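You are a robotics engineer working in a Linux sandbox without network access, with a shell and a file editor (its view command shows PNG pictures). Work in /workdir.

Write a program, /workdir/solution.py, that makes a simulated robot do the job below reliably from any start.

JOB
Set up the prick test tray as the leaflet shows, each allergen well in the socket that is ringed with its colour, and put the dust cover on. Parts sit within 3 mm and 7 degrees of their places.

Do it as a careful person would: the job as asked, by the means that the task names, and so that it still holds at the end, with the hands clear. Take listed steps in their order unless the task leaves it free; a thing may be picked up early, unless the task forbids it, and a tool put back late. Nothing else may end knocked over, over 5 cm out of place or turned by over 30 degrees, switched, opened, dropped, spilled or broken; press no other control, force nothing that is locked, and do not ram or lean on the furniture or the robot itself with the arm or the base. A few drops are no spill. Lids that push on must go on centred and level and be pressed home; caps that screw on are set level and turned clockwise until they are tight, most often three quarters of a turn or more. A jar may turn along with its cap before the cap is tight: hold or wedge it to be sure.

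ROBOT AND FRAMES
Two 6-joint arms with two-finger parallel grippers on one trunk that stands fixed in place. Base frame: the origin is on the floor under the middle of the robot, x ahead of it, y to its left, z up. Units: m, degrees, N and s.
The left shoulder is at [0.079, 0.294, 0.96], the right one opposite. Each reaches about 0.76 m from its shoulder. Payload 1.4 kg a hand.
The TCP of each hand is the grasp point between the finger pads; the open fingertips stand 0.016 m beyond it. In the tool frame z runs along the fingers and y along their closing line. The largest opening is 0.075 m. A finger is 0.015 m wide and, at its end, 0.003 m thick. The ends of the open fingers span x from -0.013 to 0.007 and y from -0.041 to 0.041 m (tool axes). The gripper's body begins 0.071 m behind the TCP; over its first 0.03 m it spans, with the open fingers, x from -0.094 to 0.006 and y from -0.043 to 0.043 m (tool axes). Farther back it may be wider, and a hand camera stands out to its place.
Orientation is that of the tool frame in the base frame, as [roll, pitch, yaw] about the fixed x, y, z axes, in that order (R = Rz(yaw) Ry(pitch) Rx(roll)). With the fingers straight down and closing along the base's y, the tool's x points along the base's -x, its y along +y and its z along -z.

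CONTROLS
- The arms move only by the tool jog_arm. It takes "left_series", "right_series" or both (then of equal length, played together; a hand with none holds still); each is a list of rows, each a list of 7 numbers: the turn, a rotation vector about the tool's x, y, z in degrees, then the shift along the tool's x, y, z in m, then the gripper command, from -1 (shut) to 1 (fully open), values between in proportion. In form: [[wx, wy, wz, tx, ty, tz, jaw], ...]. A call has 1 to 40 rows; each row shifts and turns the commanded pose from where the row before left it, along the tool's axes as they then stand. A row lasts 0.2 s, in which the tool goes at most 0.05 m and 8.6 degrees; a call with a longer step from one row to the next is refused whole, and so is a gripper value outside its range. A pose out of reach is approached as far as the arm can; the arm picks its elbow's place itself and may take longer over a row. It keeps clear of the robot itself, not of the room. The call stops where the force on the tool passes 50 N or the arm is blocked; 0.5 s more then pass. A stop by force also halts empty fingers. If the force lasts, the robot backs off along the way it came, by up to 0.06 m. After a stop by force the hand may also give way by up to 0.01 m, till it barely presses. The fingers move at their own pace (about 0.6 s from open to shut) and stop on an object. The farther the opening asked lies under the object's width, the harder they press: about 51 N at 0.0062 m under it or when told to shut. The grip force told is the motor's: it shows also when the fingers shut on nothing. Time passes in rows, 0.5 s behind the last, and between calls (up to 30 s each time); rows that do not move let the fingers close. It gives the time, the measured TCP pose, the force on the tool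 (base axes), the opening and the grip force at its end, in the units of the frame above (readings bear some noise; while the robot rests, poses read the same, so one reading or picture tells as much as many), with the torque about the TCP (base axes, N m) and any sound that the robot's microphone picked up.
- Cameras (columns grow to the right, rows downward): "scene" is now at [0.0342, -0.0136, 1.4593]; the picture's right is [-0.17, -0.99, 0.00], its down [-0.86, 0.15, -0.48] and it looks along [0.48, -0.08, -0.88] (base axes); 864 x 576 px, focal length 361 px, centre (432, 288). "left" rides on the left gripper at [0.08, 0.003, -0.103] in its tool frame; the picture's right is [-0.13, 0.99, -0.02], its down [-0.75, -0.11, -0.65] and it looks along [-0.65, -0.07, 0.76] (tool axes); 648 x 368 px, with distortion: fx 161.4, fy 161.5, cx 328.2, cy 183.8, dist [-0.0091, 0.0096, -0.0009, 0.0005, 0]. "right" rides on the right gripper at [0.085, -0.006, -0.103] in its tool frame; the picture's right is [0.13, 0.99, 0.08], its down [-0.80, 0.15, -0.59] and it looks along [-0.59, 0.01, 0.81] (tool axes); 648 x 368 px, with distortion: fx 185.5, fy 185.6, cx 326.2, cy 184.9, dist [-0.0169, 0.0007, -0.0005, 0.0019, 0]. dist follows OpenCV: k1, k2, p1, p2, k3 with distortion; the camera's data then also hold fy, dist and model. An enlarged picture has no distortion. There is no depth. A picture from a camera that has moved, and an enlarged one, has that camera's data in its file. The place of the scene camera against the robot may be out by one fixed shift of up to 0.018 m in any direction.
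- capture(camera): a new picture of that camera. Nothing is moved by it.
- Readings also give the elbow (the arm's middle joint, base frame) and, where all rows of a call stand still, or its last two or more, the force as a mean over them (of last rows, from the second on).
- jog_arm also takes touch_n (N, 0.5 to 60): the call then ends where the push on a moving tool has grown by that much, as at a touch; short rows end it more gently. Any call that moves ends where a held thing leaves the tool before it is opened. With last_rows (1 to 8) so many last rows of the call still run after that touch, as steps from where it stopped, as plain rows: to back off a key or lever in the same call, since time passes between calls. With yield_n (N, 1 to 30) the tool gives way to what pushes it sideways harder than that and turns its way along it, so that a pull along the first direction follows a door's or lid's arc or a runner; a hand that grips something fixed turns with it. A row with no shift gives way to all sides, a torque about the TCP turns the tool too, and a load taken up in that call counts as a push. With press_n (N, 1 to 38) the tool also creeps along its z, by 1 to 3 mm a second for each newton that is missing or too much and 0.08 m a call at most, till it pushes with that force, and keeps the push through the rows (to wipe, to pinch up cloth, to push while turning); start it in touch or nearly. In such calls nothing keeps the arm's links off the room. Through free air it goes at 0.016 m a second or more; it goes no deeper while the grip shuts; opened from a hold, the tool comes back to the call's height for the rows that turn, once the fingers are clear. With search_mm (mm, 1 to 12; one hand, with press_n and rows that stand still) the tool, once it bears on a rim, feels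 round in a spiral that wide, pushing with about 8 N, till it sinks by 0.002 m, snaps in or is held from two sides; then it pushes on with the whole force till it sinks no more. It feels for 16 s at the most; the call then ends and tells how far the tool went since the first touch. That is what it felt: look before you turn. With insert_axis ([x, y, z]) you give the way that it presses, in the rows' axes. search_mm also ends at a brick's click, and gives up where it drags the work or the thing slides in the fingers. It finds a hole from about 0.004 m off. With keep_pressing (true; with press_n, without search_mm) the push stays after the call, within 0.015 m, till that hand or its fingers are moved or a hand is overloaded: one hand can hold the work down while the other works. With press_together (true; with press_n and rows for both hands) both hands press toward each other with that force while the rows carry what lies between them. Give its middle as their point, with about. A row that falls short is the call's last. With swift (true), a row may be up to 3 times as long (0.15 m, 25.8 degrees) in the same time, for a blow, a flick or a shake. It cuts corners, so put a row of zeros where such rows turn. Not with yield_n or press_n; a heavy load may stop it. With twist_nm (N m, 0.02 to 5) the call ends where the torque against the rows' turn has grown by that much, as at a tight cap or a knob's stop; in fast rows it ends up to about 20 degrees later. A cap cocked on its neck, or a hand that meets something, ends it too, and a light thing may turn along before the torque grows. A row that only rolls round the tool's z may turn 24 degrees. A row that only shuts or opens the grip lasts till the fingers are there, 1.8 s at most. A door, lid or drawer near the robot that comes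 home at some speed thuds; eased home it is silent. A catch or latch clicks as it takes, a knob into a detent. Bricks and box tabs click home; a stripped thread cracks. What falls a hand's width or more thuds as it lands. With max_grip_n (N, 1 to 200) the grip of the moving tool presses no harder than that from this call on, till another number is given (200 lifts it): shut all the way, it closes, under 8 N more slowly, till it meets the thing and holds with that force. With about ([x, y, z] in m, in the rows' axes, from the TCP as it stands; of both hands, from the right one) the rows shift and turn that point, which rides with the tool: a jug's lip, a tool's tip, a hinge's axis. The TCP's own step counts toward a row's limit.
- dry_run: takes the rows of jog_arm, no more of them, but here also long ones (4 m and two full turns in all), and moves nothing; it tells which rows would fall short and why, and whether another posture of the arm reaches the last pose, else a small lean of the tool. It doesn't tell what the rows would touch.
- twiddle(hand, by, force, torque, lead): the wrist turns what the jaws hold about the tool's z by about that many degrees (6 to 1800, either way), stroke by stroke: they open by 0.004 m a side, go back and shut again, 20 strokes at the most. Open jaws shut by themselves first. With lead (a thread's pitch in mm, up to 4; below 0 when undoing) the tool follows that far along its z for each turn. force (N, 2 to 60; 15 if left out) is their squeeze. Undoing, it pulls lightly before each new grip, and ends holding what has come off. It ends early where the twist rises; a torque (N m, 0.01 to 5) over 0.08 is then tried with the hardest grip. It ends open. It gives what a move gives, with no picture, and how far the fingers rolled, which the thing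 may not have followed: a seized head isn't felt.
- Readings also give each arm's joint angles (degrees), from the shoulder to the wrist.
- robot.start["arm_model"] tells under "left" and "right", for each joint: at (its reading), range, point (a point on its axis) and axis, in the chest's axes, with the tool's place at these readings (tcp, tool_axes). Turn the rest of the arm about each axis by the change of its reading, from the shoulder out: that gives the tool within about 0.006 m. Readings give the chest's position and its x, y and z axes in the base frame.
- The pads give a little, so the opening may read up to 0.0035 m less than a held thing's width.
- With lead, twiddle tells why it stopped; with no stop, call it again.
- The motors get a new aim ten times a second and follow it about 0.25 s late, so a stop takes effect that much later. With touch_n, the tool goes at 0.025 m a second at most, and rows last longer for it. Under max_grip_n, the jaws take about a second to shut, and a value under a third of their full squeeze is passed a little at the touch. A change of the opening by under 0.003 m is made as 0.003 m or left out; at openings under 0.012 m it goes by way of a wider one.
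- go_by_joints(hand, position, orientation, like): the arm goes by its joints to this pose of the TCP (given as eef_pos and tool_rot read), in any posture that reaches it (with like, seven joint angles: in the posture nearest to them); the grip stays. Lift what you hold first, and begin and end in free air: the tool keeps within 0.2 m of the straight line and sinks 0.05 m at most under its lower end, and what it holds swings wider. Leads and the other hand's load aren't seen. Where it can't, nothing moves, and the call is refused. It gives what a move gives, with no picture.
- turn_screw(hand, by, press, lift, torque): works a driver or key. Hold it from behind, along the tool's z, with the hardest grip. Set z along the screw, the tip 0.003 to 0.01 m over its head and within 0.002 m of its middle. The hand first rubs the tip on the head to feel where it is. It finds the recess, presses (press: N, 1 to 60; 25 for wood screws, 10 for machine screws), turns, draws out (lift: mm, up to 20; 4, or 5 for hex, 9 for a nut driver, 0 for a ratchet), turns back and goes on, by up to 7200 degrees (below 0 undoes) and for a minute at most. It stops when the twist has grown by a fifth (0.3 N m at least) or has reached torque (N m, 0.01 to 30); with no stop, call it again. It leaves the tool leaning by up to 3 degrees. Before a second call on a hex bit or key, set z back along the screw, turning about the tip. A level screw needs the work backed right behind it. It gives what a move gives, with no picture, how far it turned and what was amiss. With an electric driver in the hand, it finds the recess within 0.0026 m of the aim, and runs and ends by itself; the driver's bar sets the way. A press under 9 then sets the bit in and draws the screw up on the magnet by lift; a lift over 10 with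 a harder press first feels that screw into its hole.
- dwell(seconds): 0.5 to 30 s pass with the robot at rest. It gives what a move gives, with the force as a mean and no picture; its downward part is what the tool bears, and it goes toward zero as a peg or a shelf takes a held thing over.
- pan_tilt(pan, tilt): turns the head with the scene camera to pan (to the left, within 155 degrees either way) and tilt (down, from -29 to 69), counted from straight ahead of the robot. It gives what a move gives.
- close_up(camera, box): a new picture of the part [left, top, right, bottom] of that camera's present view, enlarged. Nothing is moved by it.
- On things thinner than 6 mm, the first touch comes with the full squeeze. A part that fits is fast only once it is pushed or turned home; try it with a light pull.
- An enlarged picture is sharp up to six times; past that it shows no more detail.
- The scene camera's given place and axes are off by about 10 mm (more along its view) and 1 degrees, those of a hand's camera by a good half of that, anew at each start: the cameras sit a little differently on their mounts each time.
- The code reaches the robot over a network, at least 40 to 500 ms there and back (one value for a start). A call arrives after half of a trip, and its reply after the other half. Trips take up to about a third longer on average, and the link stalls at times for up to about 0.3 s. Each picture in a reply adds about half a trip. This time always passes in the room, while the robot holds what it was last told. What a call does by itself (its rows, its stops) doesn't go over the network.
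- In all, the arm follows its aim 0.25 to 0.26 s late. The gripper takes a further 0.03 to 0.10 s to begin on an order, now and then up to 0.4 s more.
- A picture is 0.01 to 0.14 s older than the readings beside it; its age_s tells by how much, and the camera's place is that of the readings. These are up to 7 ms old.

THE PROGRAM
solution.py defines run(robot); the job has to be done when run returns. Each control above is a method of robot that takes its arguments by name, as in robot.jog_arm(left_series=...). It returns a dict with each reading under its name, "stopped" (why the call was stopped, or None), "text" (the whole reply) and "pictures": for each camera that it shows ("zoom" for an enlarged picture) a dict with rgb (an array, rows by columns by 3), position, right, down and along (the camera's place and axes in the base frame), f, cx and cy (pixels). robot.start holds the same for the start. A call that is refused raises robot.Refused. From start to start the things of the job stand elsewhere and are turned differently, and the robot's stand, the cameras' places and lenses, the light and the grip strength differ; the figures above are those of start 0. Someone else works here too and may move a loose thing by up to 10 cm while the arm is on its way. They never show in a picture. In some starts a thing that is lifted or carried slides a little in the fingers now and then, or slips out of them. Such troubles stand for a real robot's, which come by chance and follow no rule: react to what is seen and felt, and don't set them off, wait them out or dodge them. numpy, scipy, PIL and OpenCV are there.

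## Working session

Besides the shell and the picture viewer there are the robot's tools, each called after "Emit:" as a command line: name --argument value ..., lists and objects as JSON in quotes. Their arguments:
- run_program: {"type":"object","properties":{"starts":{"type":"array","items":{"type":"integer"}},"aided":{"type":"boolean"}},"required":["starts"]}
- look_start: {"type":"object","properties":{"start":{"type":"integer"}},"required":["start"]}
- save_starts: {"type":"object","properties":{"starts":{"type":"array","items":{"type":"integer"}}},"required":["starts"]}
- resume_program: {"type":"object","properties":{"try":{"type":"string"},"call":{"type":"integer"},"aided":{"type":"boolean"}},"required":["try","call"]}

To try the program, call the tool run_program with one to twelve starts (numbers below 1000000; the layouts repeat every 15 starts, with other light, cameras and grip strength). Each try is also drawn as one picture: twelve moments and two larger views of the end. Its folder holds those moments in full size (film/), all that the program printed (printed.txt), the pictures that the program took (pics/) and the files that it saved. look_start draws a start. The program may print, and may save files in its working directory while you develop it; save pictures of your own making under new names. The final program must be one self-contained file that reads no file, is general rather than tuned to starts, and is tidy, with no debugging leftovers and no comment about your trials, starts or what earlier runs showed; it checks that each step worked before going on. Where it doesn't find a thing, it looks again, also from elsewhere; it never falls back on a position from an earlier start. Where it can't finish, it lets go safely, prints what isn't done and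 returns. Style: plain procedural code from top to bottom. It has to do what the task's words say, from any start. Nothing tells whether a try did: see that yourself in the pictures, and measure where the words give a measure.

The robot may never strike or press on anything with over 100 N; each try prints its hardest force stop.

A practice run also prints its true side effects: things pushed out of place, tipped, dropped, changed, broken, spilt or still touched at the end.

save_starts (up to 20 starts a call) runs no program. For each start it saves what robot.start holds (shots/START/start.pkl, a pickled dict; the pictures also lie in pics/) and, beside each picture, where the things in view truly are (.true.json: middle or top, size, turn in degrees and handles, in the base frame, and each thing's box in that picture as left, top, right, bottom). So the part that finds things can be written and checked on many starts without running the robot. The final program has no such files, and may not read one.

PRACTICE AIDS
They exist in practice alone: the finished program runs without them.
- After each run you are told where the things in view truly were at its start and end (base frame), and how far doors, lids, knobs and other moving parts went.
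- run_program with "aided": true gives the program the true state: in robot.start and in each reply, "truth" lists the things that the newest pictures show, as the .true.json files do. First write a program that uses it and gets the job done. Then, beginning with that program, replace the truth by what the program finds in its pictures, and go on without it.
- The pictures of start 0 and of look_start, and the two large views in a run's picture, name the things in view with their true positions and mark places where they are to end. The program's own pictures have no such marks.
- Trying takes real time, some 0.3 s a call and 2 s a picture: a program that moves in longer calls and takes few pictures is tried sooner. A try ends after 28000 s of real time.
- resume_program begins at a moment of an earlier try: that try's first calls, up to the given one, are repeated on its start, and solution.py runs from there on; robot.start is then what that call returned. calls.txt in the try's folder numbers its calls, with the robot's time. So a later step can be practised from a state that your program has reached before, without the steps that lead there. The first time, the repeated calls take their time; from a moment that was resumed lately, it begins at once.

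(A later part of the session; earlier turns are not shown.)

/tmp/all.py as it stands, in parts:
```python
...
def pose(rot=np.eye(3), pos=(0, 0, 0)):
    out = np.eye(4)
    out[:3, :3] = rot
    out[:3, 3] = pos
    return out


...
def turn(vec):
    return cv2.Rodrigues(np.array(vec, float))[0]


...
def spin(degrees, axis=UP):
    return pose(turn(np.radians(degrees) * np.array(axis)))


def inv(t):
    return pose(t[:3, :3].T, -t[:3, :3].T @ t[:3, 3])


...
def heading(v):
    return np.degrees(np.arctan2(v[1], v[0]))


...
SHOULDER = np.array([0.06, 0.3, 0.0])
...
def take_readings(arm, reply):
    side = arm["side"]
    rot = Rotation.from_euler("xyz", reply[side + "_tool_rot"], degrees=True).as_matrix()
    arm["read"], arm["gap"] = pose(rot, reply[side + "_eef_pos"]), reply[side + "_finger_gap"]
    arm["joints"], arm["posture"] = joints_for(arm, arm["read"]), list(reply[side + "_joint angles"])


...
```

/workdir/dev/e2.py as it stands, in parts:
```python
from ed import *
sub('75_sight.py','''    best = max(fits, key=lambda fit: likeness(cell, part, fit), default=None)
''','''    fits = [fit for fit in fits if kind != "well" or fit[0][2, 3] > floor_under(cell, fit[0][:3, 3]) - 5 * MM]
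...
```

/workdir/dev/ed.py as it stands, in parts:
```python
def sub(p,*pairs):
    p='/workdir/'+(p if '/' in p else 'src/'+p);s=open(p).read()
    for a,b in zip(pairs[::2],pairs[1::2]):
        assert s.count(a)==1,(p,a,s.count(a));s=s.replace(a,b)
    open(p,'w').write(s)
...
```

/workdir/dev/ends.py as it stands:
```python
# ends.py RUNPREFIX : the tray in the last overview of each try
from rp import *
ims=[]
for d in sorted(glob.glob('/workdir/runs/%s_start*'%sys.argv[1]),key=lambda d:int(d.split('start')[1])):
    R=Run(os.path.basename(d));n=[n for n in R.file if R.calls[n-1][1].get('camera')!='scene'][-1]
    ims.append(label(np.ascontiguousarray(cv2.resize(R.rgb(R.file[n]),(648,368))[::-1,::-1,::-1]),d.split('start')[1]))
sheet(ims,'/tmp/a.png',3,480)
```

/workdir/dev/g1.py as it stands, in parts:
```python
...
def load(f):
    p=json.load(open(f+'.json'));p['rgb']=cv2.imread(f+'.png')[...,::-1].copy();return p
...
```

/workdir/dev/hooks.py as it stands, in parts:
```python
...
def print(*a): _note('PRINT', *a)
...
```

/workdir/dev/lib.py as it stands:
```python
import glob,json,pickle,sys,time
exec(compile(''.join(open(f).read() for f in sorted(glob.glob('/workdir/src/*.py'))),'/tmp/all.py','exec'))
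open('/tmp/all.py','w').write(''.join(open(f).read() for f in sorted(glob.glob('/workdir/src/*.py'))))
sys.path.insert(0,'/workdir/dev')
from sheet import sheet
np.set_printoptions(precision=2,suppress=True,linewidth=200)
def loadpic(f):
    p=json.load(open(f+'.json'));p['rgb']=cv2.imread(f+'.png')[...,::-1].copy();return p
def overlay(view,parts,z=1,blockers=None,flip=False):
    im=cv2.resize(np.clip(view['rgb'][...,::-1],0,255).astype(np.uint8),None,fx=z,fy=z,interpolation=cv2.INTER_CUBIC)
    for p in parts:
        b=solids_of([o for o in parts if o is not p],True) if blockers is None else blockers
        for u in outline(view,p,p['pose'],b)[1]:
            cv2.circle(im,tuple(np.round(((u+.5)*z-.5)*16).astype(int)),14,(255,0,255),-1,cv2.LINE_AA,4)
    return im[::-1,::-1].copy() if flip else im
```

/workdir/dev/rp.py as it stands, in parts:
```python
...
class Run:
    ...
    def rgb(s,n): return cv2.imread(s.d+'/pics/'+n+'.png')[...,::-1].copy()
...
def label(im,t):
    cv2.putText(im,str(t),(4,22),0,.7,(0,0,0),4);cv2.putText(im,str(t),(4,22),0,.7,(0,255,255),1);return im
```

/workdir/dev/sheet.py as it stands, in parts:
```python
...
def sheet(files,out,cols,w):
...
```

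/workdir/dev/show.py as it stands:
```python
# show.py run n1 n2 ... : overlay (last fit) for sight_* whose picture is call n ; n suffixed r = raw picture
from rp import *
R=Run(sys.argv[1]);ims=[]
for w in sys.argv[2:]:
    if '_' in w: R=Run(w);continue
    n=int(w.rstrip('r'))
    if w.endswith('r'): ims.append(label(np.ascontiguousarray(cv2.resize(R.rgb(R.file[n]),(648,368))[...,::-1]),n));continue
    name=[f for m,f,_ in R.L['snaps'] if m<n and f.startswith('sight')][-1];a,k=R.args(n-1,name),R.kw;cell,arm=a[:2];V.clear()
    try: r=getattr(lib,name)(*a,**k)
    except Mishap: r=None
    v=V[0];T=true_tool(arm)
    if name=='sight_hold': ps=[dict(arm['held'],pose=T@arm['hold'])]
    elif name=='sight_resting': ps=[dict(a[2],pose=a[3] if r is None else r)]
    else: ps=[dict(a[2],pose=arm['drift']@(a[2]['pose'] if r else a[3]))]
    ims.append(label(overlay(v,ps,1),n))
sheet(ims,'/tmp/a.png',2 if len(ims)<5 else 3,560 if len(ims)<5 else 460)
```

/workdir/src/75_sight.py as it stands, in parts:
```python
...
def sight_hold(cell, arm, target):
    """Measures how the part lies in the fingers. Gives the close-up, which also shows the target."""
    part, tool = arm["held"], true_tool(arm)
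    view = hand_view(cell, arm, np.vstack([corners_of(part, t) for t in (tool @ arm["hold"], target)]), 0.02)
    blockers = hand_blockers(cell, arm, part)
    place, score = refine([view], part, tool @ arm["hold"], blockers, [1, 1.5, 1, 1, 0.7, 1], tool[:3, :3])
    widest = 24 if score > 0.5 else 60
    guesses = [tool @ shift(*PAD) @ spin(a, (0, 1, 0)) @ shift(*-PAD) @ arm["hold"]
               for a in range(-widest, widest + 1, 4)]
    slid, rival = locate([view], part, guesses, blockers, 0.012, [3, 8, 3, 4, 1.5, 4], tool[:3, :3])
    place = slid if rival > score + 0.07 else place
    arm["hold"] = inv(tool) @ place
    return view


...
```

Emit:
run_program --starts '[116,117,118,119,120,121,123,124,125,127]'

```text
start 116: the program ran to its end; ended at 1252 s after 549 calls; force stops 0; side effects: none; picture: runs/027_start116/film.png
truly, at the start (base frame, m): allergen well middle [0.59, 0.077, 0.771], turned -84.0 degrees; allergen well middle [0.283, -0.17, 0.763], turned -155.0 degrees; allergen well middle [0.658, -0.012, 0.771], turned -14.0 degrees; allergen well middle [0.446, 0.227, 0.763], turned 101.0 degrees; allergen well middle [0.446, 0.1, 0.771], turned -120.0 degrees; allergen well middle [0.611, 0.039, 0.771], turned 171.0 degrees; allergen well middle [0.397, 0.242, 0.763], turned -12.0 degrees; allergen well middle [0.493, 0.219, 0.763], turned -124.0 degrees; allergen well middle [0.604, 0.149, 0.771], turned -48.0 degrees; allergen well middle [0.301, -0.05, 0.754], turned -101.0 degrees; guide plate middle [0.417, -0.063, 0.778], turned -108.0 degrees; twin applicator middle [0.378, -0.216, 0.78], turned 166.0 degrees; twin applicator middle [0.412, -0.225, 0.78], turned 166.0 degrees; twin applicator middle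 [0.447, -0.234, 0.78], turned 166.0 degrees; twin applicator middle [0.481, -0.242, 0.78], turned 166.0 degrees; twin applicator middle [0.515, -0.251, 0.78], turned 166.0 degrees
truly, at the end (base frame, m): allergen well middle [0.578, -0.037, 0.777], turned -93.0 degrees; allergen well middle [0.569, -0.072, 0.777], turned 142.0 degrees; allergen well middle [0.56, -0.106, 0.777], turned 95.0 degrees; allergen well middle [0.552, -0.14, 0.777], turned -145.0 degrees; allergen well middle [0.543, -0.174, 0.777], turned -107.0 degrees; allergen well middle [0.54, -0.028, 0.777], turned 145.0 degrees; allergen well middle [0.531, -0.062, 0.777], turned -70.0 degrees; allergen well middle [0.522, -0.096, 0.777], turned 152.0 degrees; allergen well middle [0.514, -0.13, 0.777], turned -12.0 degrees; allergen well middle [0.505, -0.164, 0.777], turned 132.0 degrees; guide plate middle [0.542, -0.1, 0.796], turned -104.0 degrees; twin applicator middle [0.524, -0.17, 0.798], turned -104.0 degrees; twin applicator middle [0.532, -0.134, 0.798], turned -104.0 degrees; twin applicator middle [0.559, -0.031, 0.798], turned -105.0 degrees; twin applicator middle [0.55, -0.066, 0.798], turned -104.0 degrees; twin applicator middle [0.54, -0.1, 0.798], turned -105.0 degrees
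['The tray is set up and covered.'] calls 549 real 1553 cpu 141 MB 283

start 117: the program ran to its end; ended at 890 s after 448 calls; force stops 0; side effects: none; picture: runs/027_start117/film.png
truly, at the start (base frame, m): allergen well middle [0.536, 0.26, 0.774], turned 28.0 degrees; allergen well middle [0.342, 0.241, 0.774], turned 136.0 degrees; allergen well middle [0.53, 0.209, 0.774], turned -12.0 degrees; allergen well middle [0.281, 0.33, 0.766], turned 50.0 degrees; allergen well middle [0.271, 0.022, 0.766], turned -59.0 degrees; allergen well middle [0.602, 0.196, 0.774], turned 111.0 degrees; allergen well middle [0.578, 0.092, 0.774], turned -70.0 degrees; allergen well middle [0.312, 0.303, 0.774], turned -123.0 degrees; allergen well middle [0.584, 0.276, 0.774], turned -50.0 degrees; allergen well middle [0.285, -0.05, 0.774], turned -165.0 degrees; guide plate middle [0.357, 0.052, 0.781], turned 93.0 degrees; twin applicator middle [0.37, -0.089, 0.783], turned -2.0 degrees; twin applicator middle [0.404, -0.091, 0.783], turned 178.0 degrees; twin applicator middle [0.438, -0.092, 0.783], turned 178.0 degrees; twin applicator middle [0.473, -0.094, 0.783], turned 178.0 degrees; twin applicator middle [0.507, -0.095, 0.783], turned 178.0 degrees
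truly, at the end (base frame, m): allergen well middle [0.523, 0.121, 0.78], turned -128.0 degrees; allergen well middle [0.523, 0.087, 0.78], turned -9.0 degrees; allergen well middle [0.52, 0.053, 0.78], turned -96.0 degrees; allergen well middle [0.519, 0.019, 0.78], turned -130.0 degrees; allergen well middle [0.518, -0.016, 0.78], turned -58.0 degrees; allergen well middle [0.486, 0.123, 0.78], turned 38.0 degrees; allergen well middle [0.483, 0.054, 0.78], turned 105.0 degrees; allergen well middle [0.481, 0.02, 0.78], turned -25.0 degrees; allergen well middle [0.479, -0.015, 0.78], turned 160.0 degrees; guide plate middle [0.502, 0.054, 0.798], turned 88.0 degrees; twin applicator middle [0.504, 0.123, 0.8], turned -93.0 degrees; twin applicator middle [0.499, 0.021, 0.8], turned 88.0 degrees; twin applicator middle [0.503, 0.089, 0.8], turned 88.0 degrees; twin applicator middle [0.502, 0.055, 0.8], turned 89.0 degrees; twin applicator middle [0.497, -0.016, 0.8], turned -91.0 degrees; dust cover middle [0.502, 0.053, 0.81], turned 88.0 degrees
['The tray is set up and covered.'] calls 448 real 1101 cpu 74 MB 242

start 118: the program ran to its end; ended at 1101 s after 538 calls; force stops 0; side effects: none; picture: runs/027_start118/film.png
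truly, at the start (base frame, m): allergen well middle [0.382, 0.147, 0.76], turned 19.0 degrees; allergen well middle [0.265, -0.222, 0.76], turned 80.0 degrees; allergen well middle [0.335, 0.088, 0.76], turned -130.0 degrees; allergen well middle [0.218, -0.076, 0.76], turned -179.0 degrees; allergen well middle [0.301, 0.169, 0.76], turned 103.0 degrees; allergen well middle [0.425, 0.212, 0.753], turned -132.0 degrees; allergen well middle [0.415, 0.12, 0.76], turned 108.0 degrees; allergen well middle [0.417, 0.07, 0.76], turned 117.0 degrees; allergen well middle [0.467, -0.231, 0.76], turned -6.0 degrees; allergen well middle [0.514, 0.078, 0.76], turned 45.0 degrees; guide plate middle [0.301, -0.076, 0.767], turned 80.0 degrees; twin applicator middle [0.302, -0.239, 0.77], turned -179.0 degrees; twin applicator middle [0.337, -0.238, 0.77], turned -179.0 degrees; twin applicator middle [0.371, -0.237, 0.77], turned -179.0 degrees; twin applicator middle [0.406, -0.236, 0.77], turned -179.0 degrees; twin applicator middle [0.44, -0.236, 0.77], turned -179.0 degrees
truly, at the end (base frame, m): allergen well middle [0.443, -0.018, 0.766], turned -76.0 degrees; allergen well middle [0.443, -0.052, 0.766], turned 45.0 degrees; allergen well middle [0.445, -0.087, 0.766], turned -117.0 degrees; allergen well middle [0.446, -0.121, 0.766], turned 48.0 degrees; allergen well middle [0.446, -0.156, 0.766], turned 89.0 degrees; allergen well middle [0.404, -0.019, 0.766], turned 180.0 degrees; allergen well middle [0.405, -0.054, 0.766], turned 74.0 degrees; allergen well middle [0.406, -0.088, 0.766], turned -43.0 degrees; allergen well middle [0.407, -0.122, 0.766], turned 61.0 degrees; allergen well middle [0.408, -0.157, 0.766], turned 80.0 degrees; guide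 plate middle [0.425, -0.087, 0.784], turned 91.0 degrees; twin applicator middle [0.427, -0.122, 0.787], turned -89.0 degrees; twin applicator middle [0.426, -0.053, 0.787], turned -88.0 degrees; twin applicator middle [0.423, -0.019, 0.787], turned -88.0 degrees; twin applicator middle [0.426, -0.157, 0.787], turned -89.0 degrees; twin applicator middle [0.427, -0.088, 0.787], turned -89.0 degrees
['yellow well: it does not lie as it was seen', 'yellow well: it slid in the fingers', 'yellow well: it slid in the fingers', 'yellow well: it slid in the fingers', 'The tray is set up and covered.'] calls 538 real 1465 cpu 145 MB 262

start 119: the program ran to its end; ended at 1049 s after 451 calls; force stops 0; side effects: none; picture: runs/027_start119/film.png
truly, at the start (base frame, m): allergen well middle [0.547, 0.131, 0.774], turned -11.0 degrees; allergen well middle [0.397, 0.29, 0.774], turned -179.0 degrees; allergen well middle [0.416, 0.233, 0.774], turned 168.0 degrees; allergen well middle [0.291, -0.108, 0.774], turned 20.0 degrees; allergen well middle [0.315, 0.261, 0.774], turned 129.0 degrees; allergen well middle [0.475, 0.192, 0.774], turned 71.0 degrees; allergen well middle [0.239, 0.172, 0.774], turned -81.0 degrees; allergen well middle [0.258, 0.25, 0.774], turned 10.0 degrees; allergen well middle [0.495, 0.259, 0.774], turned 69.0 degrees; allergen well middle [0.438, 0.264, 0.774], turned -19.0 degrees; guide plate middle [0.351, 0.024, 0.781], turned 96.0 degrees; twin applicator middle [0.383, -0.14, 0.783], turned -169.0 degrees; twin applicator middle [0.418, -0.133, 0.783], turned -169.0 degrees; twin applicator middle [0.453, -0.126, 0.783], turned -169.0 degrees; twin applicator middle [0.489, -0.119, 0.783], turned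 -169.0 degrees; twin applicator middle [0.524, -0.112, 0.783], turned -169.0 degrees
truly, at the end (base frame, m): allergen well middle [0.489, 0.112, 0.78], turned -105.0 degrees; allergen well middle [0.496, 0.076, 0.78], turned 122.0 degrees; allergen well middle [0.502, 0.041, 0.78], turned 48.0 degrees; allergen well middle [0.509, 0.006, 0.78], turned 68.0 degrees; allergen well middle [0.516, -0.029, 0.78], turned -15.0 degrees; allergen well middle [0.45, 0.104, 0.78], turned 1.0 degrees; allergen well middle [0.456, 0.069, 0.78], turned -117.0 degrees; allergen well middle [0.463, 0.034, 0.78], turned -3.0 degrees; allergen well middle [0.47, -0.002, 0.78], turned 87.0 degrees; allergen well middle [0.476, -0.037, 0.78], turned -113.0 degrees; guide plate middle [0.483, 0.037, 0.799], turned 101.0 degrees; twin applicator middle [0.47, 0.108, 0.801], turned 101.0 degrees; twin applicator middle [0.496, -0.033, 0.801], turned -78.0 degrees; twin applicator middle [0.487, 0.002, 0.801], turned -77.0 degrees; twin applicator middle [0.478, 0.073, 0.801], turned 101.0 degrees; twin applicator middle [0.483, 0.039, 0.801], turned -79.0 degrees
['The tray is set up and covered.'] calls 451 real 1269 cpu 83 MB 277

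start 120: the program ran to its end; ended at 1239 s after 572 calls; force stops 0; side effects: none; picture: runs/027_start120/film.png
truly, at the start (base frame, m): allergen well middle [0.539, 0.105, 0.762], turned -69.0 degrees; allergen well middle [0.306, -0.134, 0.754], turned -170.0 degrees; allergen well middle [0.282, 0.036, 0.754], turned -37.0 degrees; allergen well middle [0.432, 0.141, 0.762], turned -104.0 degrees; allergen well middle [0.495, 0.148, 0.762], turned 77.0 degrees; allergen well middle [0.574, 0.273, 0.745], turned -176.0 degrees; allergen well middle [0.364, 0.172, 0.762], turned -63.0 degrees; allergen well middle [0.594, 0.163, 0.762], turned -143.0 degrees; allergen well middle [0.439, 0.195, 0.762], turned 36.0 degrees; allergen well middle [0.491, 0.208, 0.762], turned -84.0 degrees; guide plate middle [0.395, -0.052, 0.768], turned -93.0 degrees; twin applicator middle [0.422, -0.202, 0.771], turned -172.0 degrees; twin applicator middle [0.456, -0.197, 0.771], turned -172.0 degrees; twin applicator middle [0.489, -0.192, 0.771], turned -172.0 degrees; twin applicator middle [0.523, -0.188, 0.771], turned -172.0 degrees; twin applicator middle [0.557, -0.183, 0.771], turned -172.0 degrees
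truly, at the end (base frame, m): allergen well middle [0.535, 0.031, 0.767], turned -156.0 degrees; allergen well middle [0.54, -0.003, 0.767], turned 165.0 degrees; allergen well middle [0.544, -0.037, 0.767], turned -34.0 degrees; allergen well middle [0.549, -0.071, 0.767], turned -82.0 degrees; allergen well middle [0.553, -0.104, 0.767], turned -84.0 degrees; allergen well middle [0.497, 0.025, 0.767], turned 170.0 degrees; allergen well middle [0.502, -0.008, 0.767], turned -28.0 degrees; allergen well middle [0.506, -0.042, 0.767], turned 147.0 degrees; allergen well middle [0.511, -0.076, 0.767], turned -37.0 degrees; allergen well middle [0.515, -0.11, 0.767], turned -46.0 degrees; guide plate middle [0.525, -0.04, 0.785], turned -82.0 degrees; twin applicator middle [0.525, -0.041, 0.788], turned -82.0 degrees; twin applicator middle [0.517, 0.029, 0.788], turned 99.0 degrees; twin applicator middle [0.53, -0.074, 0.788], turned -83.0 degrees; twin applicator middle [0.521, -0.007, 0.788], turned -82.0 degrees; twin applicator middle [0.535, -0.108, 0.788], turned -84.0 degrees
['The tray is set up and covered.'] calls 572 real 1528 cpu 131 MB 260

start 121: the program ran to its end; ended at 1302 s after 560 calls; force stops 0; side effects: none; picture: runs/027_start121/film.png
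truly, at the start (base frame, m): allergen well middle [0.308, 0.118, 0.764], turned -82.0 degrees; allergen well middle [0.63, 0.299, 0.747], turned 167.0 degrees; allergen well middle [0.606, 0.174, 0.764], turned -117.0 degrees; allergen well middle [0.291, 0.02, 0.756], turned 126.0 degrees; allergen well middle [0.55, 0.167, 0.764], turned 7.0 degrees; allergen well middle [0.288, 0.212, 0.756], turned -9.0 degrees; allergen well middle [0.504, 0.163, 0.764], turned 171.0 degrees; allergen well middle [0.599, 0.122, 0.763], turned -111.0 degrees; allergen well middle [0.491, 0.223, 0.764], turned 100.0 degrees; allergen well middle [0.619, -0.006, 0.763], turned 112.0 degrees; guide plate middle [0.366, -0.004, 0.77], turned 99.0 degrees; twin applicator middle [0.39, -0.152, 0.773], turned -3.0 degrees; twin applicator middle [0.426, -0.152, 0.773], turned -179.0 degrees; twin applicator middle [0.461, -0.153, 0.773], turned 179.0 degrees; twin applicator middle [0.497, -0.154, 0.773], turned 179.0 degrees; twin applicator middle [0.532, -0.154, 0.773], turned 179.0 degrees
truly, at the end (base frame, m): allergen well middle [0.545, 0.069, 0.769], turned -67.0 degrees; allergen well middle [0.544, -0.001, 0.769], turned -166.0 degrees; allergen well middle [0.543, -0.037, 0.769], turned 125.0 degrees; allergen well middle [0.543, -0.073, 0.769], turned 56.0 degrees; allergen well middle [0.506, 0.07, 0.769], turned -151.0 degrees; allergen well middle [0.505, 0.035, 0.769], turned -81.0 degrees; allergen well middle [0.505, -0.001, 0.769], turned -111.0 degrees; allergen well middle [0.504, -0.037, 0.769], turned 109.0 degrees; allergen well middle [0.504, -0.072, 0.769], turned -155.0 degrees; guide plate middle [0.525, -0.001, 0.788], turned 89.0 degrees;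 twin applicator middle [0.526, 0.07, 0.791], turned -91.0 degrees; twin applicator middle [0.524, -0.074, 0.791], turned -92.0 degrees; twin applicator middle [0.525, -0.036, 0.791], turned -92.0 degrees; twin applicator middle [0.525, -0.001, 0.791], turned -91.0 degrees; twin applicator middle [0.525, 0.033, 0.791], turned -91.0 degrees; dust cover middle [0.525, -0.001, 0.801], turned 89.0 degrees
['applicator: it slid in the fingers', 'The tray is set up and covered.'] calls 560 real 1721 cpu 130 MB 255

start 123: the program ran to its end; ended at 1043 s after 457 calls; force stops 0; side effects: none; picture: runs/027_start123/film.png
truly, at the start (base frame, m): allergen well middle [0.312, 0.325, 0.748], turned -96.0 degrees; allergen well middle [0.579, 0.049, 0.756], turned -89.0 degrees; allergen well middle [0.281, 0.185, 0.748], turned -68.0 degrees; allergen well middle [0.551, 0.206, 0.756], turned 2.0 degrees; allergen well middle [0.265, -0.08, 0.748], turned -37.0 degrees; allergen well middle [0.289, 0.282, 0.748], turned 68.0 degrees; allergen well middle [0.281, 0.121, 0.748], turned -118.0 degrees; allergen well middle [0.304, 0.097, 0.756], turned 153.0 degrees; allergen well middle [0.331, 0.186, 0.756], turned 43.0 degrees; allergen well middle [0.369, 0.208, 0.756], turned 115.0 degrees; guide plate middle [0.366, 0.039, 0.762], turned 70.0 degrees; twin applicator middle [0.364, -0.116, 0.765], turned 175.0 degrees; twin applicator middle [0.397, -0.119, 0.765], turned 175.0 degrees; twin applicator middle [0.431, -0.122, 0.765], turned 175.0 degrees; twin applicator middle [0.464, -0.125, 0.765], turned 175.0 degrees; twin applicator middle [0.498, -0.128, 0.765], turned 173.0 degrees
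truly, at the end (base frame, m): allergen well middle [0.525, 0.083, 0.761], turned 11.0 degrees; allergen well middle [0.519, 0.017, 0.761], turned -30.0 degrees; allergen well middle [0.516, -0.017, 0.761], turned -6.0 degrees; allergen well middle [0.512, -0.051, 0.761], turned -84.0 degrees; allergen well middle [0.488, 0.087, 0.761], turned 162.0 degrees; allergen well middle [0.485, 0.053, 0.761], turned 169.0 degrees; allergen well middle [0.482, 0.02, 0.761], turned 164.0 degrees; allergen well middle [0.479, -0.014, 0.761], turned 53.0 degrees; allergen well middle [0.475, -0.047, 0.761], turned 115.0 degrees; guide plate middle [0.5, 0.018, 0.779], turned 85.0 degrees; twin applicator middle [0.506, 0.087, 0.781], turned 85.0 degrees; twin applicator middle [0.499, 0.019, 0.781], turned -95.0 degrees; twin applicator middle [0.504, 0.053, 0.781], turned 85.0 degrees; twin applicator middle [0.492, -0.049, 0.781], turned -94.0 degrees; twin applicator middle [0.498, -0.015, 0.781], turned -96.0 degrees; dust cover middle [0.5, 0.019, 0.791], turned 85.0 degrees
['The tray is set up and covered.'] calls 457 real 1276 cpu 86 MB 256

start 124: the program ran to its end; ended at 1062 s after 513 calls; force stops 0; side effects: none; picture: runs/027_start124/film.png
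truly, at the start (base frame, m): allergen well middle [0.491, 0.201, 0.769], turned 140.0 degrees; allergen well middle [0.328, 0.184, 0.769], turned 102.0 degrees; allergen well middle [0.307, 0.216, 0.769], turned -96.0 degrees; allergen well middle [0.306, 0.159, 0.769], turned -2.0 degrees; allergen well middle [0.561, 0.08, 0.769], turned -12.0 degrees; allergen well middle [0.227, 0.199, 0.753], turned 101.0 degrees; allergen well middle [0.535, 0.207, 0.769], turned 111.0 degrees; allergen well middle [0.24, 0.256, 0.761], turned 116.0 degrees; allergen well middle [0.443, 0.248, 0.769], turned 16.0 degrees; allergen well middle [0.538, 0.279, 0.769], turned -32.0 degrees; guide plate middle [0.372, -0.019, 0.775], turned 87.0 degrees; twin applicator middle [0.394, -0.154, 0.777], turned -171.0 degrees; twin applicator middle [0.427, -0.149, 0.777], turned -171.0 degrees; twin applicator middle [0.459, -0.144, 0.777], turned 9.0 degrees; twin applicator middle [0.492, -0.139, 0.777], turned -171.0 degrees; twin applicator middle [0.525, -0.134, 0.777], turned -171.0 degrees
truly, at the end (base frame, m): allergen well middle [0.502, 0.075, 0.774], turned 78.0 degrees; allergen well middle [0.506, 0.042, 0.774], turned -5.0 degrees; allergen well middle [0.511, 0.009, 0.774], turned -109.0 degrees; allergen well middle [0.516, -0.024, 0.774], turned 37.0 degrees; allergen well middle [0.465, 0.069, 0.774], turned -105.0 degrees; allergen well middle [0.469, 0.036, 0.774], turned 128.0 degrees; allergen well middle [0.475, 0.004, 0.774], turned 100.0 degrees; allergen well middle [0.48, -0.03, 0.774], turned -70.0 degrees; allergen well middle [0.484, -0.062, 0.774], turned -126.0 degrees; guide plate middle [0.493, 0.006, 0.792], turned 98.0 degrees; twin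 applicator middle [0.483, 0.072, 0.794], turned -82.0 degrees; twin applicator middle [0.486, 0.039, 0.794], turned -80.0 degrees; twin applicator middle [0.493, 0.006, 0.794], turned 99.0 degrees; twin applicator middle [0.496, -0.028, 0.794], turned -81.0 degrees; twin applicator middle [0.501, -0.061, 0.794], turned -82.0 degrees; dust cover middle [0.493, 0.007, 0.804], turned -81.0 degrees
['The tray is set up and covered.'] calls 513 real 1368 cpu 108 MB 265

start 125: the program ran to its end; ended at 1237 s after 516 calls; force stops 0; side effects: none; picture: runs/027_start125/film.png
truly, at the start (base frame, m): allergen well middle [0.239, 0.11, 0.774], turned -67.0 degrees; allergen well middle [0.41, 0.119, 0.774], turned -9.0 degrees; allergen well middle [0.574, -0.021, 0.758], turned 94.0 degrees; allergen well middle [0.561, 0.226, 0.758], turned -72.0 degrees; allergen well middle [0.543, -0.094, 0.774], turned 36.0 degrees; allergen well middle [0.253, 0.251, 0.766], turned -126.0 degrees; allergen well middle [0.232, -0.034, 0.766], turned -95.0 degrees; allergen well middle [0.217, 0.052, 0.766], turned -76.0 degrees; allergen well middle [0.316, 0.08, 0.774], turned -136.0 degrees; allergen well middle [0.468, 0.27, 0.766], turned 83.0 degrees; guide plate middle [0.337, -0.051, 0.78], turned 96.0 degrees; twin applicator middle [0.35, -0.186, 0.782], turned -175.0 degrees; twin applicator middle [0.383, -0.183, 0.782], turned -175.0 degrees; twin applicator middle [0.416, -0.18, 0.782], turned -175.0 degrees; twin applicator middle [0.449, -0.177, 0.782], turned 2.0 degrees; twin applicator middle [0.482, -0.174, 0.782], turned -175.0 degrees
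truly, at the end (base frame, m): allergen well middle [0.471, 0.036, 0.779], turned -56.0 degrees; allergen well middle [0.474, 0.002, 0.779], turned 95.0 degrees; allergen well middle [0.477, -0.031, 0.779], turned 79.0 degrees; allergen well middle [0.48, -0.064, 0.779], turned -71.0 degrees; allergen well middle [0.434, 0.033, 0.779], turned -138.0 degrees; allergen well middle [0.437, -0.001, 0.779], turned -121.0 degrees; allergen well middle [0.44, -0.034, 0.779], turned -160.0 degrees; allergen well middle [0.443, -0.067, 0.779], turned -149.0 degrees; allergen well middle [0.446, -0.1, 0.779], turned -3.0 degrees; guide plate middle [0.458, -0.033, 0.797], turned 95.0 degrees; twin applicator middle [0.455, -0.001, 0.799], turned -86.0 degrees; twin applicator middle [0.461, -0.067, 0.799], turned -86.0 degrees; twin applicator middle [0.452, 0.035, 0.799], turned -85.0 degrees; twin applicator middle [0.457, -0.033, 0.799], turned 95.0 degrees; twin applicator middle [0.464, -0.099, 0.799], turned -85.0 degrees; dust cover middle [0.459, -0.033, 0.809], turned -85.0 degrees
['The tray is set up and covered.'] calls 516 real 1870 cpu 129 MB 253

start 127: the program ran to its end; ended at 1004 s after 490 calls; force stops 0; side effects: none; picture: runs/027_start127/film.png
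truly, at the start (base frame, m): allergen well middle [0.221, 0.031, 0.773], turned -24.0 degrees; allergen well middle [0.312, 0.105, 0.773], turned 58.0 degrees; allergen well middle [0.506, 0.116, 0.773], turned -90.0 degrees; allergen well middle [0.305, 0.256, 0.766], turned -101.0 degrees; allergen well middle [0.426, 0.06, 0.773], turned 51.0 degrees; allergen well middle [0.28, 0.22, 0.773], turned 147.0 degrees; allergen well middle [0.476, 0.13, 0.773], turned -29.0 degrees; allergen well middle [0.428, 0.109, 0.773], turned 63.0 degrees; allergen well middle [0.549, 0.208, 0.766], turned 156.0 degrees; allergen well middle [0.316, 0.167, 0.773], turned 151.0 degrees; guide plate middle [0.277, -0.042, 0.78], turned 81.0 degrees; twin applicator middle [0.266, -0.188, 0.782], turned 171.0 degrees; twin applicator middle [0.299, -0.193, 0.782], turned 171.0 degrees; twin applicator middle [0.332, -0.199, 0.782], turned 171.0 degrees; twin applicator middle [0.366, -0.204, 0.782], turned 171.0 degrees; twin applicator middle [0.399, -0.209, 0.782], turned 171.0 degrees
truly, at the end (base frame, m): allergen well middle [0.44, 0.0, 0.779], turned -35.0 degrees; allergen well middle [0.435, -0.034, 0.779], turned 70.0 degrees; allergen well middle [0.43, -0.067, 0.779], turned -150.0 degrees; allergen well middle [0.424, -0.101, 0.779], turned -174.0 degrees; allergen well middle [0.419, -0.133, 0.779], turned 41.0 degrees; allergen well middle [0.403, 0.006, 0.779], turned 145.0 degrees; allergen well middle [0.398, -0.028, 0.779], turned -3.0 degrees; allergen well middle [0.393, -0.061, 0.779], turned 74.0 degrees; allergen well middle [0.388, -0.094, 0.779], turned 73.0 degrees; allergen well middle [0.382, -0.127, 0.779], turned 161.0 degrees; guide plate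 middle [0.411, -0.064, 0.797], turned 81.0 degrees; twin applicator middle [0.424, 0.004, 0.799], turned -99.0 degrees; twin applicator middle [0.411, -0.064, 0.799], turned -99.0 degrees; twin applicator middle [0.4, -0.131, 0.799], turned -99.0 degrees; twin applicator middle [0.417, -0.03, 0.799], turned -100.0 degrees; twin applicator middle [0.406, -0.098, 0.799], turned -101.0 degrees
['applicator: it slid in the fingers', 'The tray is set up and covered.'] calls 490 real 1249 cpu 75 MB 253
```

```bash
cd /workdir/dev; cp -r ../src src_027; cat > k2.py <<'E'
import glob,re,collections,sys
C=collections.Counter()
for d in sorted(glob.glob('/workdir/runs/%s_start*'%sys.argv[1])):
    seq=None;prev=''
    for l in open(d+'/log.txt'):
        w=l.split()
        if len(w)<2: continue
        if w[1]=='==':
            if seq: C[seq.replace('ll','P')]+=1
            seq='' if w[2] not in('plate','applicator','cover','SETDOWN','PICKUP') and 'stopover' not in l else None
        if seq is None: continue
        if w[1]=='lower': seq+='l'
        if w[1]=='lift' and seq: seq+='.'
        if w[1]=='FEEL':
            z=float(re.findall(r'-?[\d.]+',l.split('FEEL')[1])[2]);seq+='F' if z<-9 else 'x'
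print(C.most_common())
E
python3 k2.py 027; grep -n "yellow" ../runs/027_start118/log.txt | grep -v survey | cut -c1-130; python3 ends.py 027
```

```text
[('P.', 67), ('l.P.', 19), ('l.lF.', 12), ('l.lx.lx.lF.', 1), ('l.lx.P.', 1)]
144: 233 == yellow right 0/20>48/20 w19 c0.1  0.15 t=451
147: 237 PRINT yellow well: it does not lie as it was seen
157: 253 == yellow left -50/6>-135/-18 w36 c2.1 stopover t90 8.18 t=503
165: 263 PRINT yellow well: it slid in the fingers
168: 265 == yellow left held>-44/4 w36 c0.0 stopover t90 7.10 t=542
171: 268 PRINT yellow well: it slid in the fingers
174: 270 == yellow left held>-134/-6 w36 c0.0 stopover t90 8.37 t=560
177: 273 PRINT yellow well: it slid in the fingers
180: 275 == yellow left held>-44/-6 w36 c0.0 stopover t90 7.59 t=580
187: 284 == yellow left 45/-31>-120/53 w19 c2.3 stopover t7 6.35 t=609
197: 298 == yellow right 72/20>48/20 w19 c0.1  0.12 t=655
```

```bash
cd /workdir/dev; sed -n 144,187p ../runs/027_start118/log.txt | sed 's/  */ /g; s/\[ /[/g' | cut -c1-120; python3 show.py 027_start118 237r 253 257 263 268 273
```

```text
 233 == yellow right 0/20>48/20 w19 c0.1 0.15 t=451
 236 approach x1 [2.2 1. 7.8 0.3 -0.3 -0.1] F [0. 0.5 1. ]
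 237 resting well=0.00 None
 237 PRINT yellow well: it does not lie as it was seen
 238 set_aim [0. 0. 8. 0. 0. 0.] -> [-0.8 -1.4 3.5 -0.3 0.3 -0. ] [0.1 -0.8 -1.3] 1.40
 239 lift [-0.4 0.9 49.7 0.3 -0.2 0.1] gap 33.00
 241 approach x1 [0.8 -0.2 5.4 0.4 -0.2 0.1] F [0.6 0.2 -0.1]
 242 INSPECT well=0.37 None right [424.4 69.9 756.7] t0 
 250 follow rack=0.85 [0.1 -0.1 0. ]
 250 follow tray=0.88 [0.2 -0.1 -0. ]
 250 candidates well 63 11.68
 252 approach x1 [0.2 -0.8 2.1 0.7 -0.3 0.1] F [1. 0.4 1.8]
 253 INSPECT well=0.80 [-1.9 1. -1. 69.7 57. -0.4] left [481.5 123.7 747.1] t90 
 253 == yellow left -50/6>-135/-18 w36 c2.1 stopover t90 8.18 t=503
 256 approach x1 [-2. 0.7 -0.9 -0.2 0.4 -0.1] F [-1.1 0.3 0.5]
 257 resting well=0.82 [0.2 0.4 -0.7 0.5 -0.7 -0.1]
 258 approach x1 [-0. -1.2 0.7 0.1 -0.4 -0.1] F [0. -0.2 1.1]
 259 grip 35.80 F [-2.3 -0.1 1.8]
 260 lift [0.7 -0. 38.8 -0. 0.2 0.1] gap 35.80
 262 approach x1 [0.7 -2.2 6.8 -0.1 -0.7 -0.1] F [-0.3 0.3 0.8]
 263 hold well=0.85 dhold [-0.8 -0. -0.9 -0. 33.7 0.6]
 263 PRINT yellow well: it slid in the fingers
 264 set_aim [0. 0. 8. 0. 0. 0.] -> [-1.2 0.4 5.9 0.3 0.3 -0.2] [1.6 0.5 0.2] 1.00
 265 lift [1.1 -1.1 44.3 -0.4 -0.4 0.2] gap 35.80
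 265 == yellow left held>-44/4 w36 c0.0 stopover t90 7.10 t=542
 267 approach x1 [2.5 -1.3 5.8 -0.1 -0.4 0.1] F [-0.8 0.6 0.1]
 268 hold well=0.81 dhold [-0.1 0. -0.1 -0.2 14.4 0.3]
 268 PRINT yellow well: it slid in the fingers
 269 set_aim [0. 0. 8. 0. 0. 0.] -> [-1.8 2. 4.4 0.5 0.3 0. ] [0.4 -1.1 -0.5] 1.20
 270 lift [2.7 -2.5 45.7 -0.5 -0.3 0.1] gap 35.80
 270 == yellow left held>-134/-6 w36 c0.0 stopover t90 8.37 t=560
 272 approach x1 [1.7 -1.7 5.4 -0.2 -0.7 -0.1] F [-0.9 -0.8 0.8]
 273 hold well=0.84 dhold [-0. -0.1 0.2 0.1 11.9 0.2]
 273 PRINT yellow well: it slid in the fingers
 274 set_aim [0. 0. 8. 0. 0. 0.] -> [-1.9 2.1 5.4 0.4 0.3 0.1] [0.4 -1.1 -1.5] 1.10
 275 lift [3.1 -2.2 45.5 -0.6 -0.6 -0.3] gap 35.80
 275 == yellow left held>-44/-6 w36 c0.0 stopover t90 7.59 t=580
 277 approach x1 [-0.3 -2. 4.5 0.2 -0.2 0.1] F [0.2 0. -0.5]
 278 hold well=0.86 dhold [-0.3 -0. 0.2 -0. 0. -0. ]
 279 lower [-0.7 -0.8 4.9 -0.3 -0.2 0. ] F [0.3 -0.1 2.9]
 281 lift [1.3 -1.3 38.1 -0.1 -0.1 -0. ] gap 44.80
 283 approach x1 [0.9 -1.5 7.1 -0.5 -0.4 0.1] F [-0.5 -0.9 0.6]
 284 INSPECT well=0.84 [2.9 -2.1 0.9 63.3 64.5 -0.5] left [258.3 51.1 748.7] t90 
 284 == yellow left 45/-31>-120/53 w19 c2.3 stopover t7 6.35 t=609
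```

View /tmp/a.png

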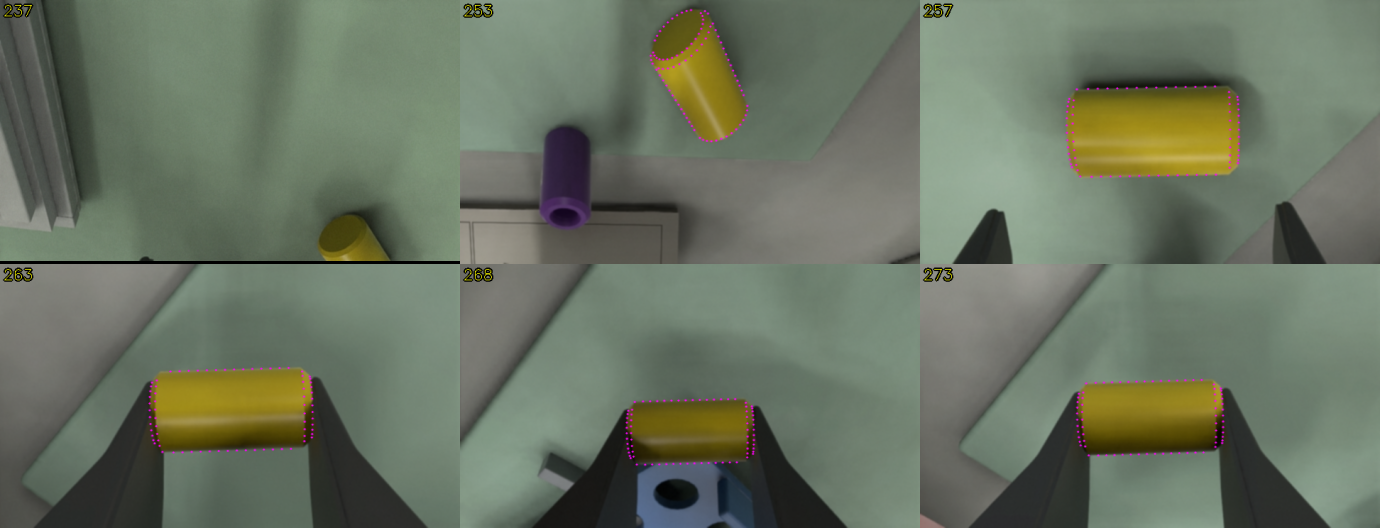

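```bash
cd /workdir/dev; sed -n 108,144p ../runs/027_start118/log.txt | sed 's/  */ /g; s/\[ /[/g' | cut -c1-100 | grep -v "approach\|lift\|lower"; python3 - <<'E'
from rp import *
R=Run('027_start118');ns=[n for n in R.file if 186<n<238]
ims=[label(np.ascontiguousarray(cv2.resize(R.rgb(R.file[n]),(648,368))[...,::-1]),n) for n in ns[-12:]]
sheet(ims,'/tmp/a.png',4,340)
E
```

```text
 190 hold well=0.72 dhold [0.1 0. -0.2 0.1 -0. -0. ] tray=0.81 drift [-1.2 0. -0.4 0.1] miss [0. 0.6
 192 hold well=0.72 dhold [0.1 0. -0.1 -0. 0. 0. ] tray=0.81 drift [-1.3 -0.3 -0.7 0.1] miss [0.6 0.
 197 hold well=0.78 dhold [0. -0. -0. -0. -0.1 0. ] tray=0.80 drift [-1.5 -0.4 -0.6 0.1] miss [0.6 -
 199 FEEL [-2.1 -0.7 -13. 1.3 -0.1 0.5] [-0.5 -1.1 -0.4] t 11.30 
 200 hold well=0.76 dhold [-0. 0. -0.2 0. -0.1 -0. ] tray=0.87 drift [-2.3 -1.1 0.2 0. ] miss [-0.6 
 203 tray=0.85 drift [-0.8 -1.6 0.5 -0. ]
 203 seated tray=0.85 well=0.84 [0.1 0.3 0. -0.8 -0.9 0. ]
 203 == blue right 83/30>48/30 w19 c0.3 0.15 t=391
 209 resting well=0.77 [-0.4 0.5 0.1 0.3 0. 0. ]
 211 grip 18.10 F [-0.1 -0.5 1.1]
 215 hold well=0.73 dhold [-1.2 0. -1. 0.5 -0.1 -0.3] tray=0.84 drift [0.5 -0.5 -0.8 -0.2]
 219 hold well=0.76 dhold [0.2 -0. -0.3 0.2 -0. -0.1] tray=0.83 drift [0.3 -0.2 -0.8 -0.1] miss [-0.
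 221 hold well=0.72 dhold [0. -0. -0.1 0.1 -0.2 -0.1] tray=0.82 drift [0.8 -0.4 -1.2 -0.2] miss [0.4
 225 hold well=0.73 dhold [0.2 0. -0.2 -0. 0.1 0. ] tray=0.84 drift [0. 0.3 -0.6 -0. ] miss [1. -1.5
 227 hold well=0.73 dhold [0. 0. 0. -0.1 0. 0.1] tray=0.84 drift [0.1 0.1 -0.7 -0. ] miss [0.1 0. 20
 230 hold well=0.71 dhold [0. -0. -0.1 0.1 -0.2 -0.1] tray=0.80 drift [0.3 0.3 -1. 0. ] miss [-0.6 -
 233 tray=0.82 drift [0.1 0.2 -0.6 0. ]
 233 seated tray=0.82 well=0.81 [0.1 0.5 0.1 0.3 -0.6 -0. ]
 233 == yellow right 0/20>48/20 w19 c0.1 0.15 t=451
```

View /tmp/a.png

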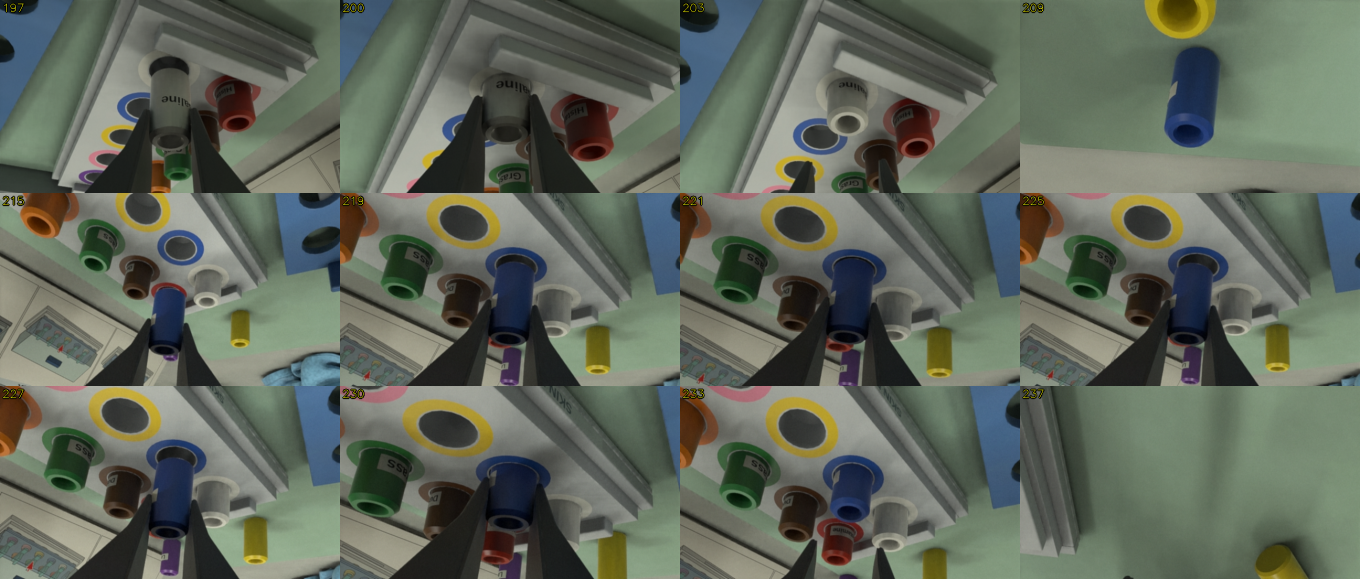

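```bash
cd /workdir/dev; python3 - <<'E'
from ed import *
sub('75_sight.py','''    arm["hold"] = inv(tool) @ place
''','''    twist = heading((inv(tool @ arm["hold"]) @ place)[:, 0]) if part["kind"] == "well" else 0
    arm["hold"] = inv(tool) @ place @ spin(-twist)
''','''"""Measures how the part lies in the fingers. Gives the close-up, which also shows the target."""''',
'''"""Measures how the part lies in the fingers, a well's twist aside. Gives the close-up, with the target in it."""''')
E
python3 - <<'E'
import pickle,numpy as np
from lib import *
L=pickle.load(open('/workdir/runs/027_start118/log.pkl','rb'))
arm=dict(side='right', base=SHOULDER * (1, -1, 1) + L['start']["chest position"])
for n in (234,235):
    take_readings(arm,L['calls'][n-1][2]);t=arm['read'];z=[]
    for r in L['calls'][n][1]['right_series']:
        t=t@pose(turn(np.radians(r[:3])),r[3:6]);z.append(t[:3,3])
    z=np.array(z);print(n+1,z[0].round(3),z[z[:,2].argmin()].round(3),z[-1].round(3),L['calls'][n][2]['right_eef_pos'])
print(L['calls'][210][2]['right_eef_pos'])
E
ls ../survey ../shots | head -50 | tr '\n' ' '
```

```text
235 [ 0.4  -0.05  0.82] [ 0.4  -0.05  0.82] [0.42 0.07 0.84] [0.4188, 0.0708, 0.8458]
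236 [0.42 0.07 0.85] [0.42 0.07 0.83] [0.42 0.07 0.83] [0.4188, 0.072, 0.8281]
[0.4138, 0.1183, 0.7775]
../shots: 0 1 10 11 12 13 14 15 16 17 19 2 20 21 25 26 3 30 31 35 4 5 50 6 7 8 9  ../survey: 0 1 10 11 12 13 14 2 3 4 5 6 7 8 9 
```

```bash
cd /workdir/dev; diff -r src_027 ../src; ls ../survey/3 ../shots/15 ../shots/15/pics; ls ../runs/027_start116/pics | head -8
```

```text
diff -r src_027/75_sight.py ../src/75_sight.py
109c109
<     """Measures how the part lies in the fingers. Gives the close-up, which also shows the target."""
---
>     """Measures how the part lies in the fingers, a well's twist aside. Gives the close-up, with the target in it."""
119c119,120
<     arm["hold"] = inv(tool) @ place
---
>     twist = heading((inv(tool @ arm["hold"]) @ place)[:, 0]) if part["kind"] == "well" else 0
>     arm["hold"] = inv(tool) @ place @ spin(-twist)
../shots/15:
pics
start.pkl

../shots/15/pics:
000_left.json
000_left.png
000_left.true.json
000_right.json
000_right.png
000_right.true.json
000_scene.json
000_scene.png
000_scene.true.json

../survey/3:
000_left.json
000_left.png
000_right.json
000_right.png
000_scene.json
000_scene.png
004_scene.json
004_scene.png
005_zoom.json
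005_zoom.png
006_zoom.json
006_zoom.png
007_zoom.json
007_zoom.png
008_zoom.json
008_zoom.png
009_zoom.json
009_zoom.png
000_left.json
000_left.png
000_right.json
000_right.png
000_scene.json
000_scene.png
004_scene.json
004_scene.png
```

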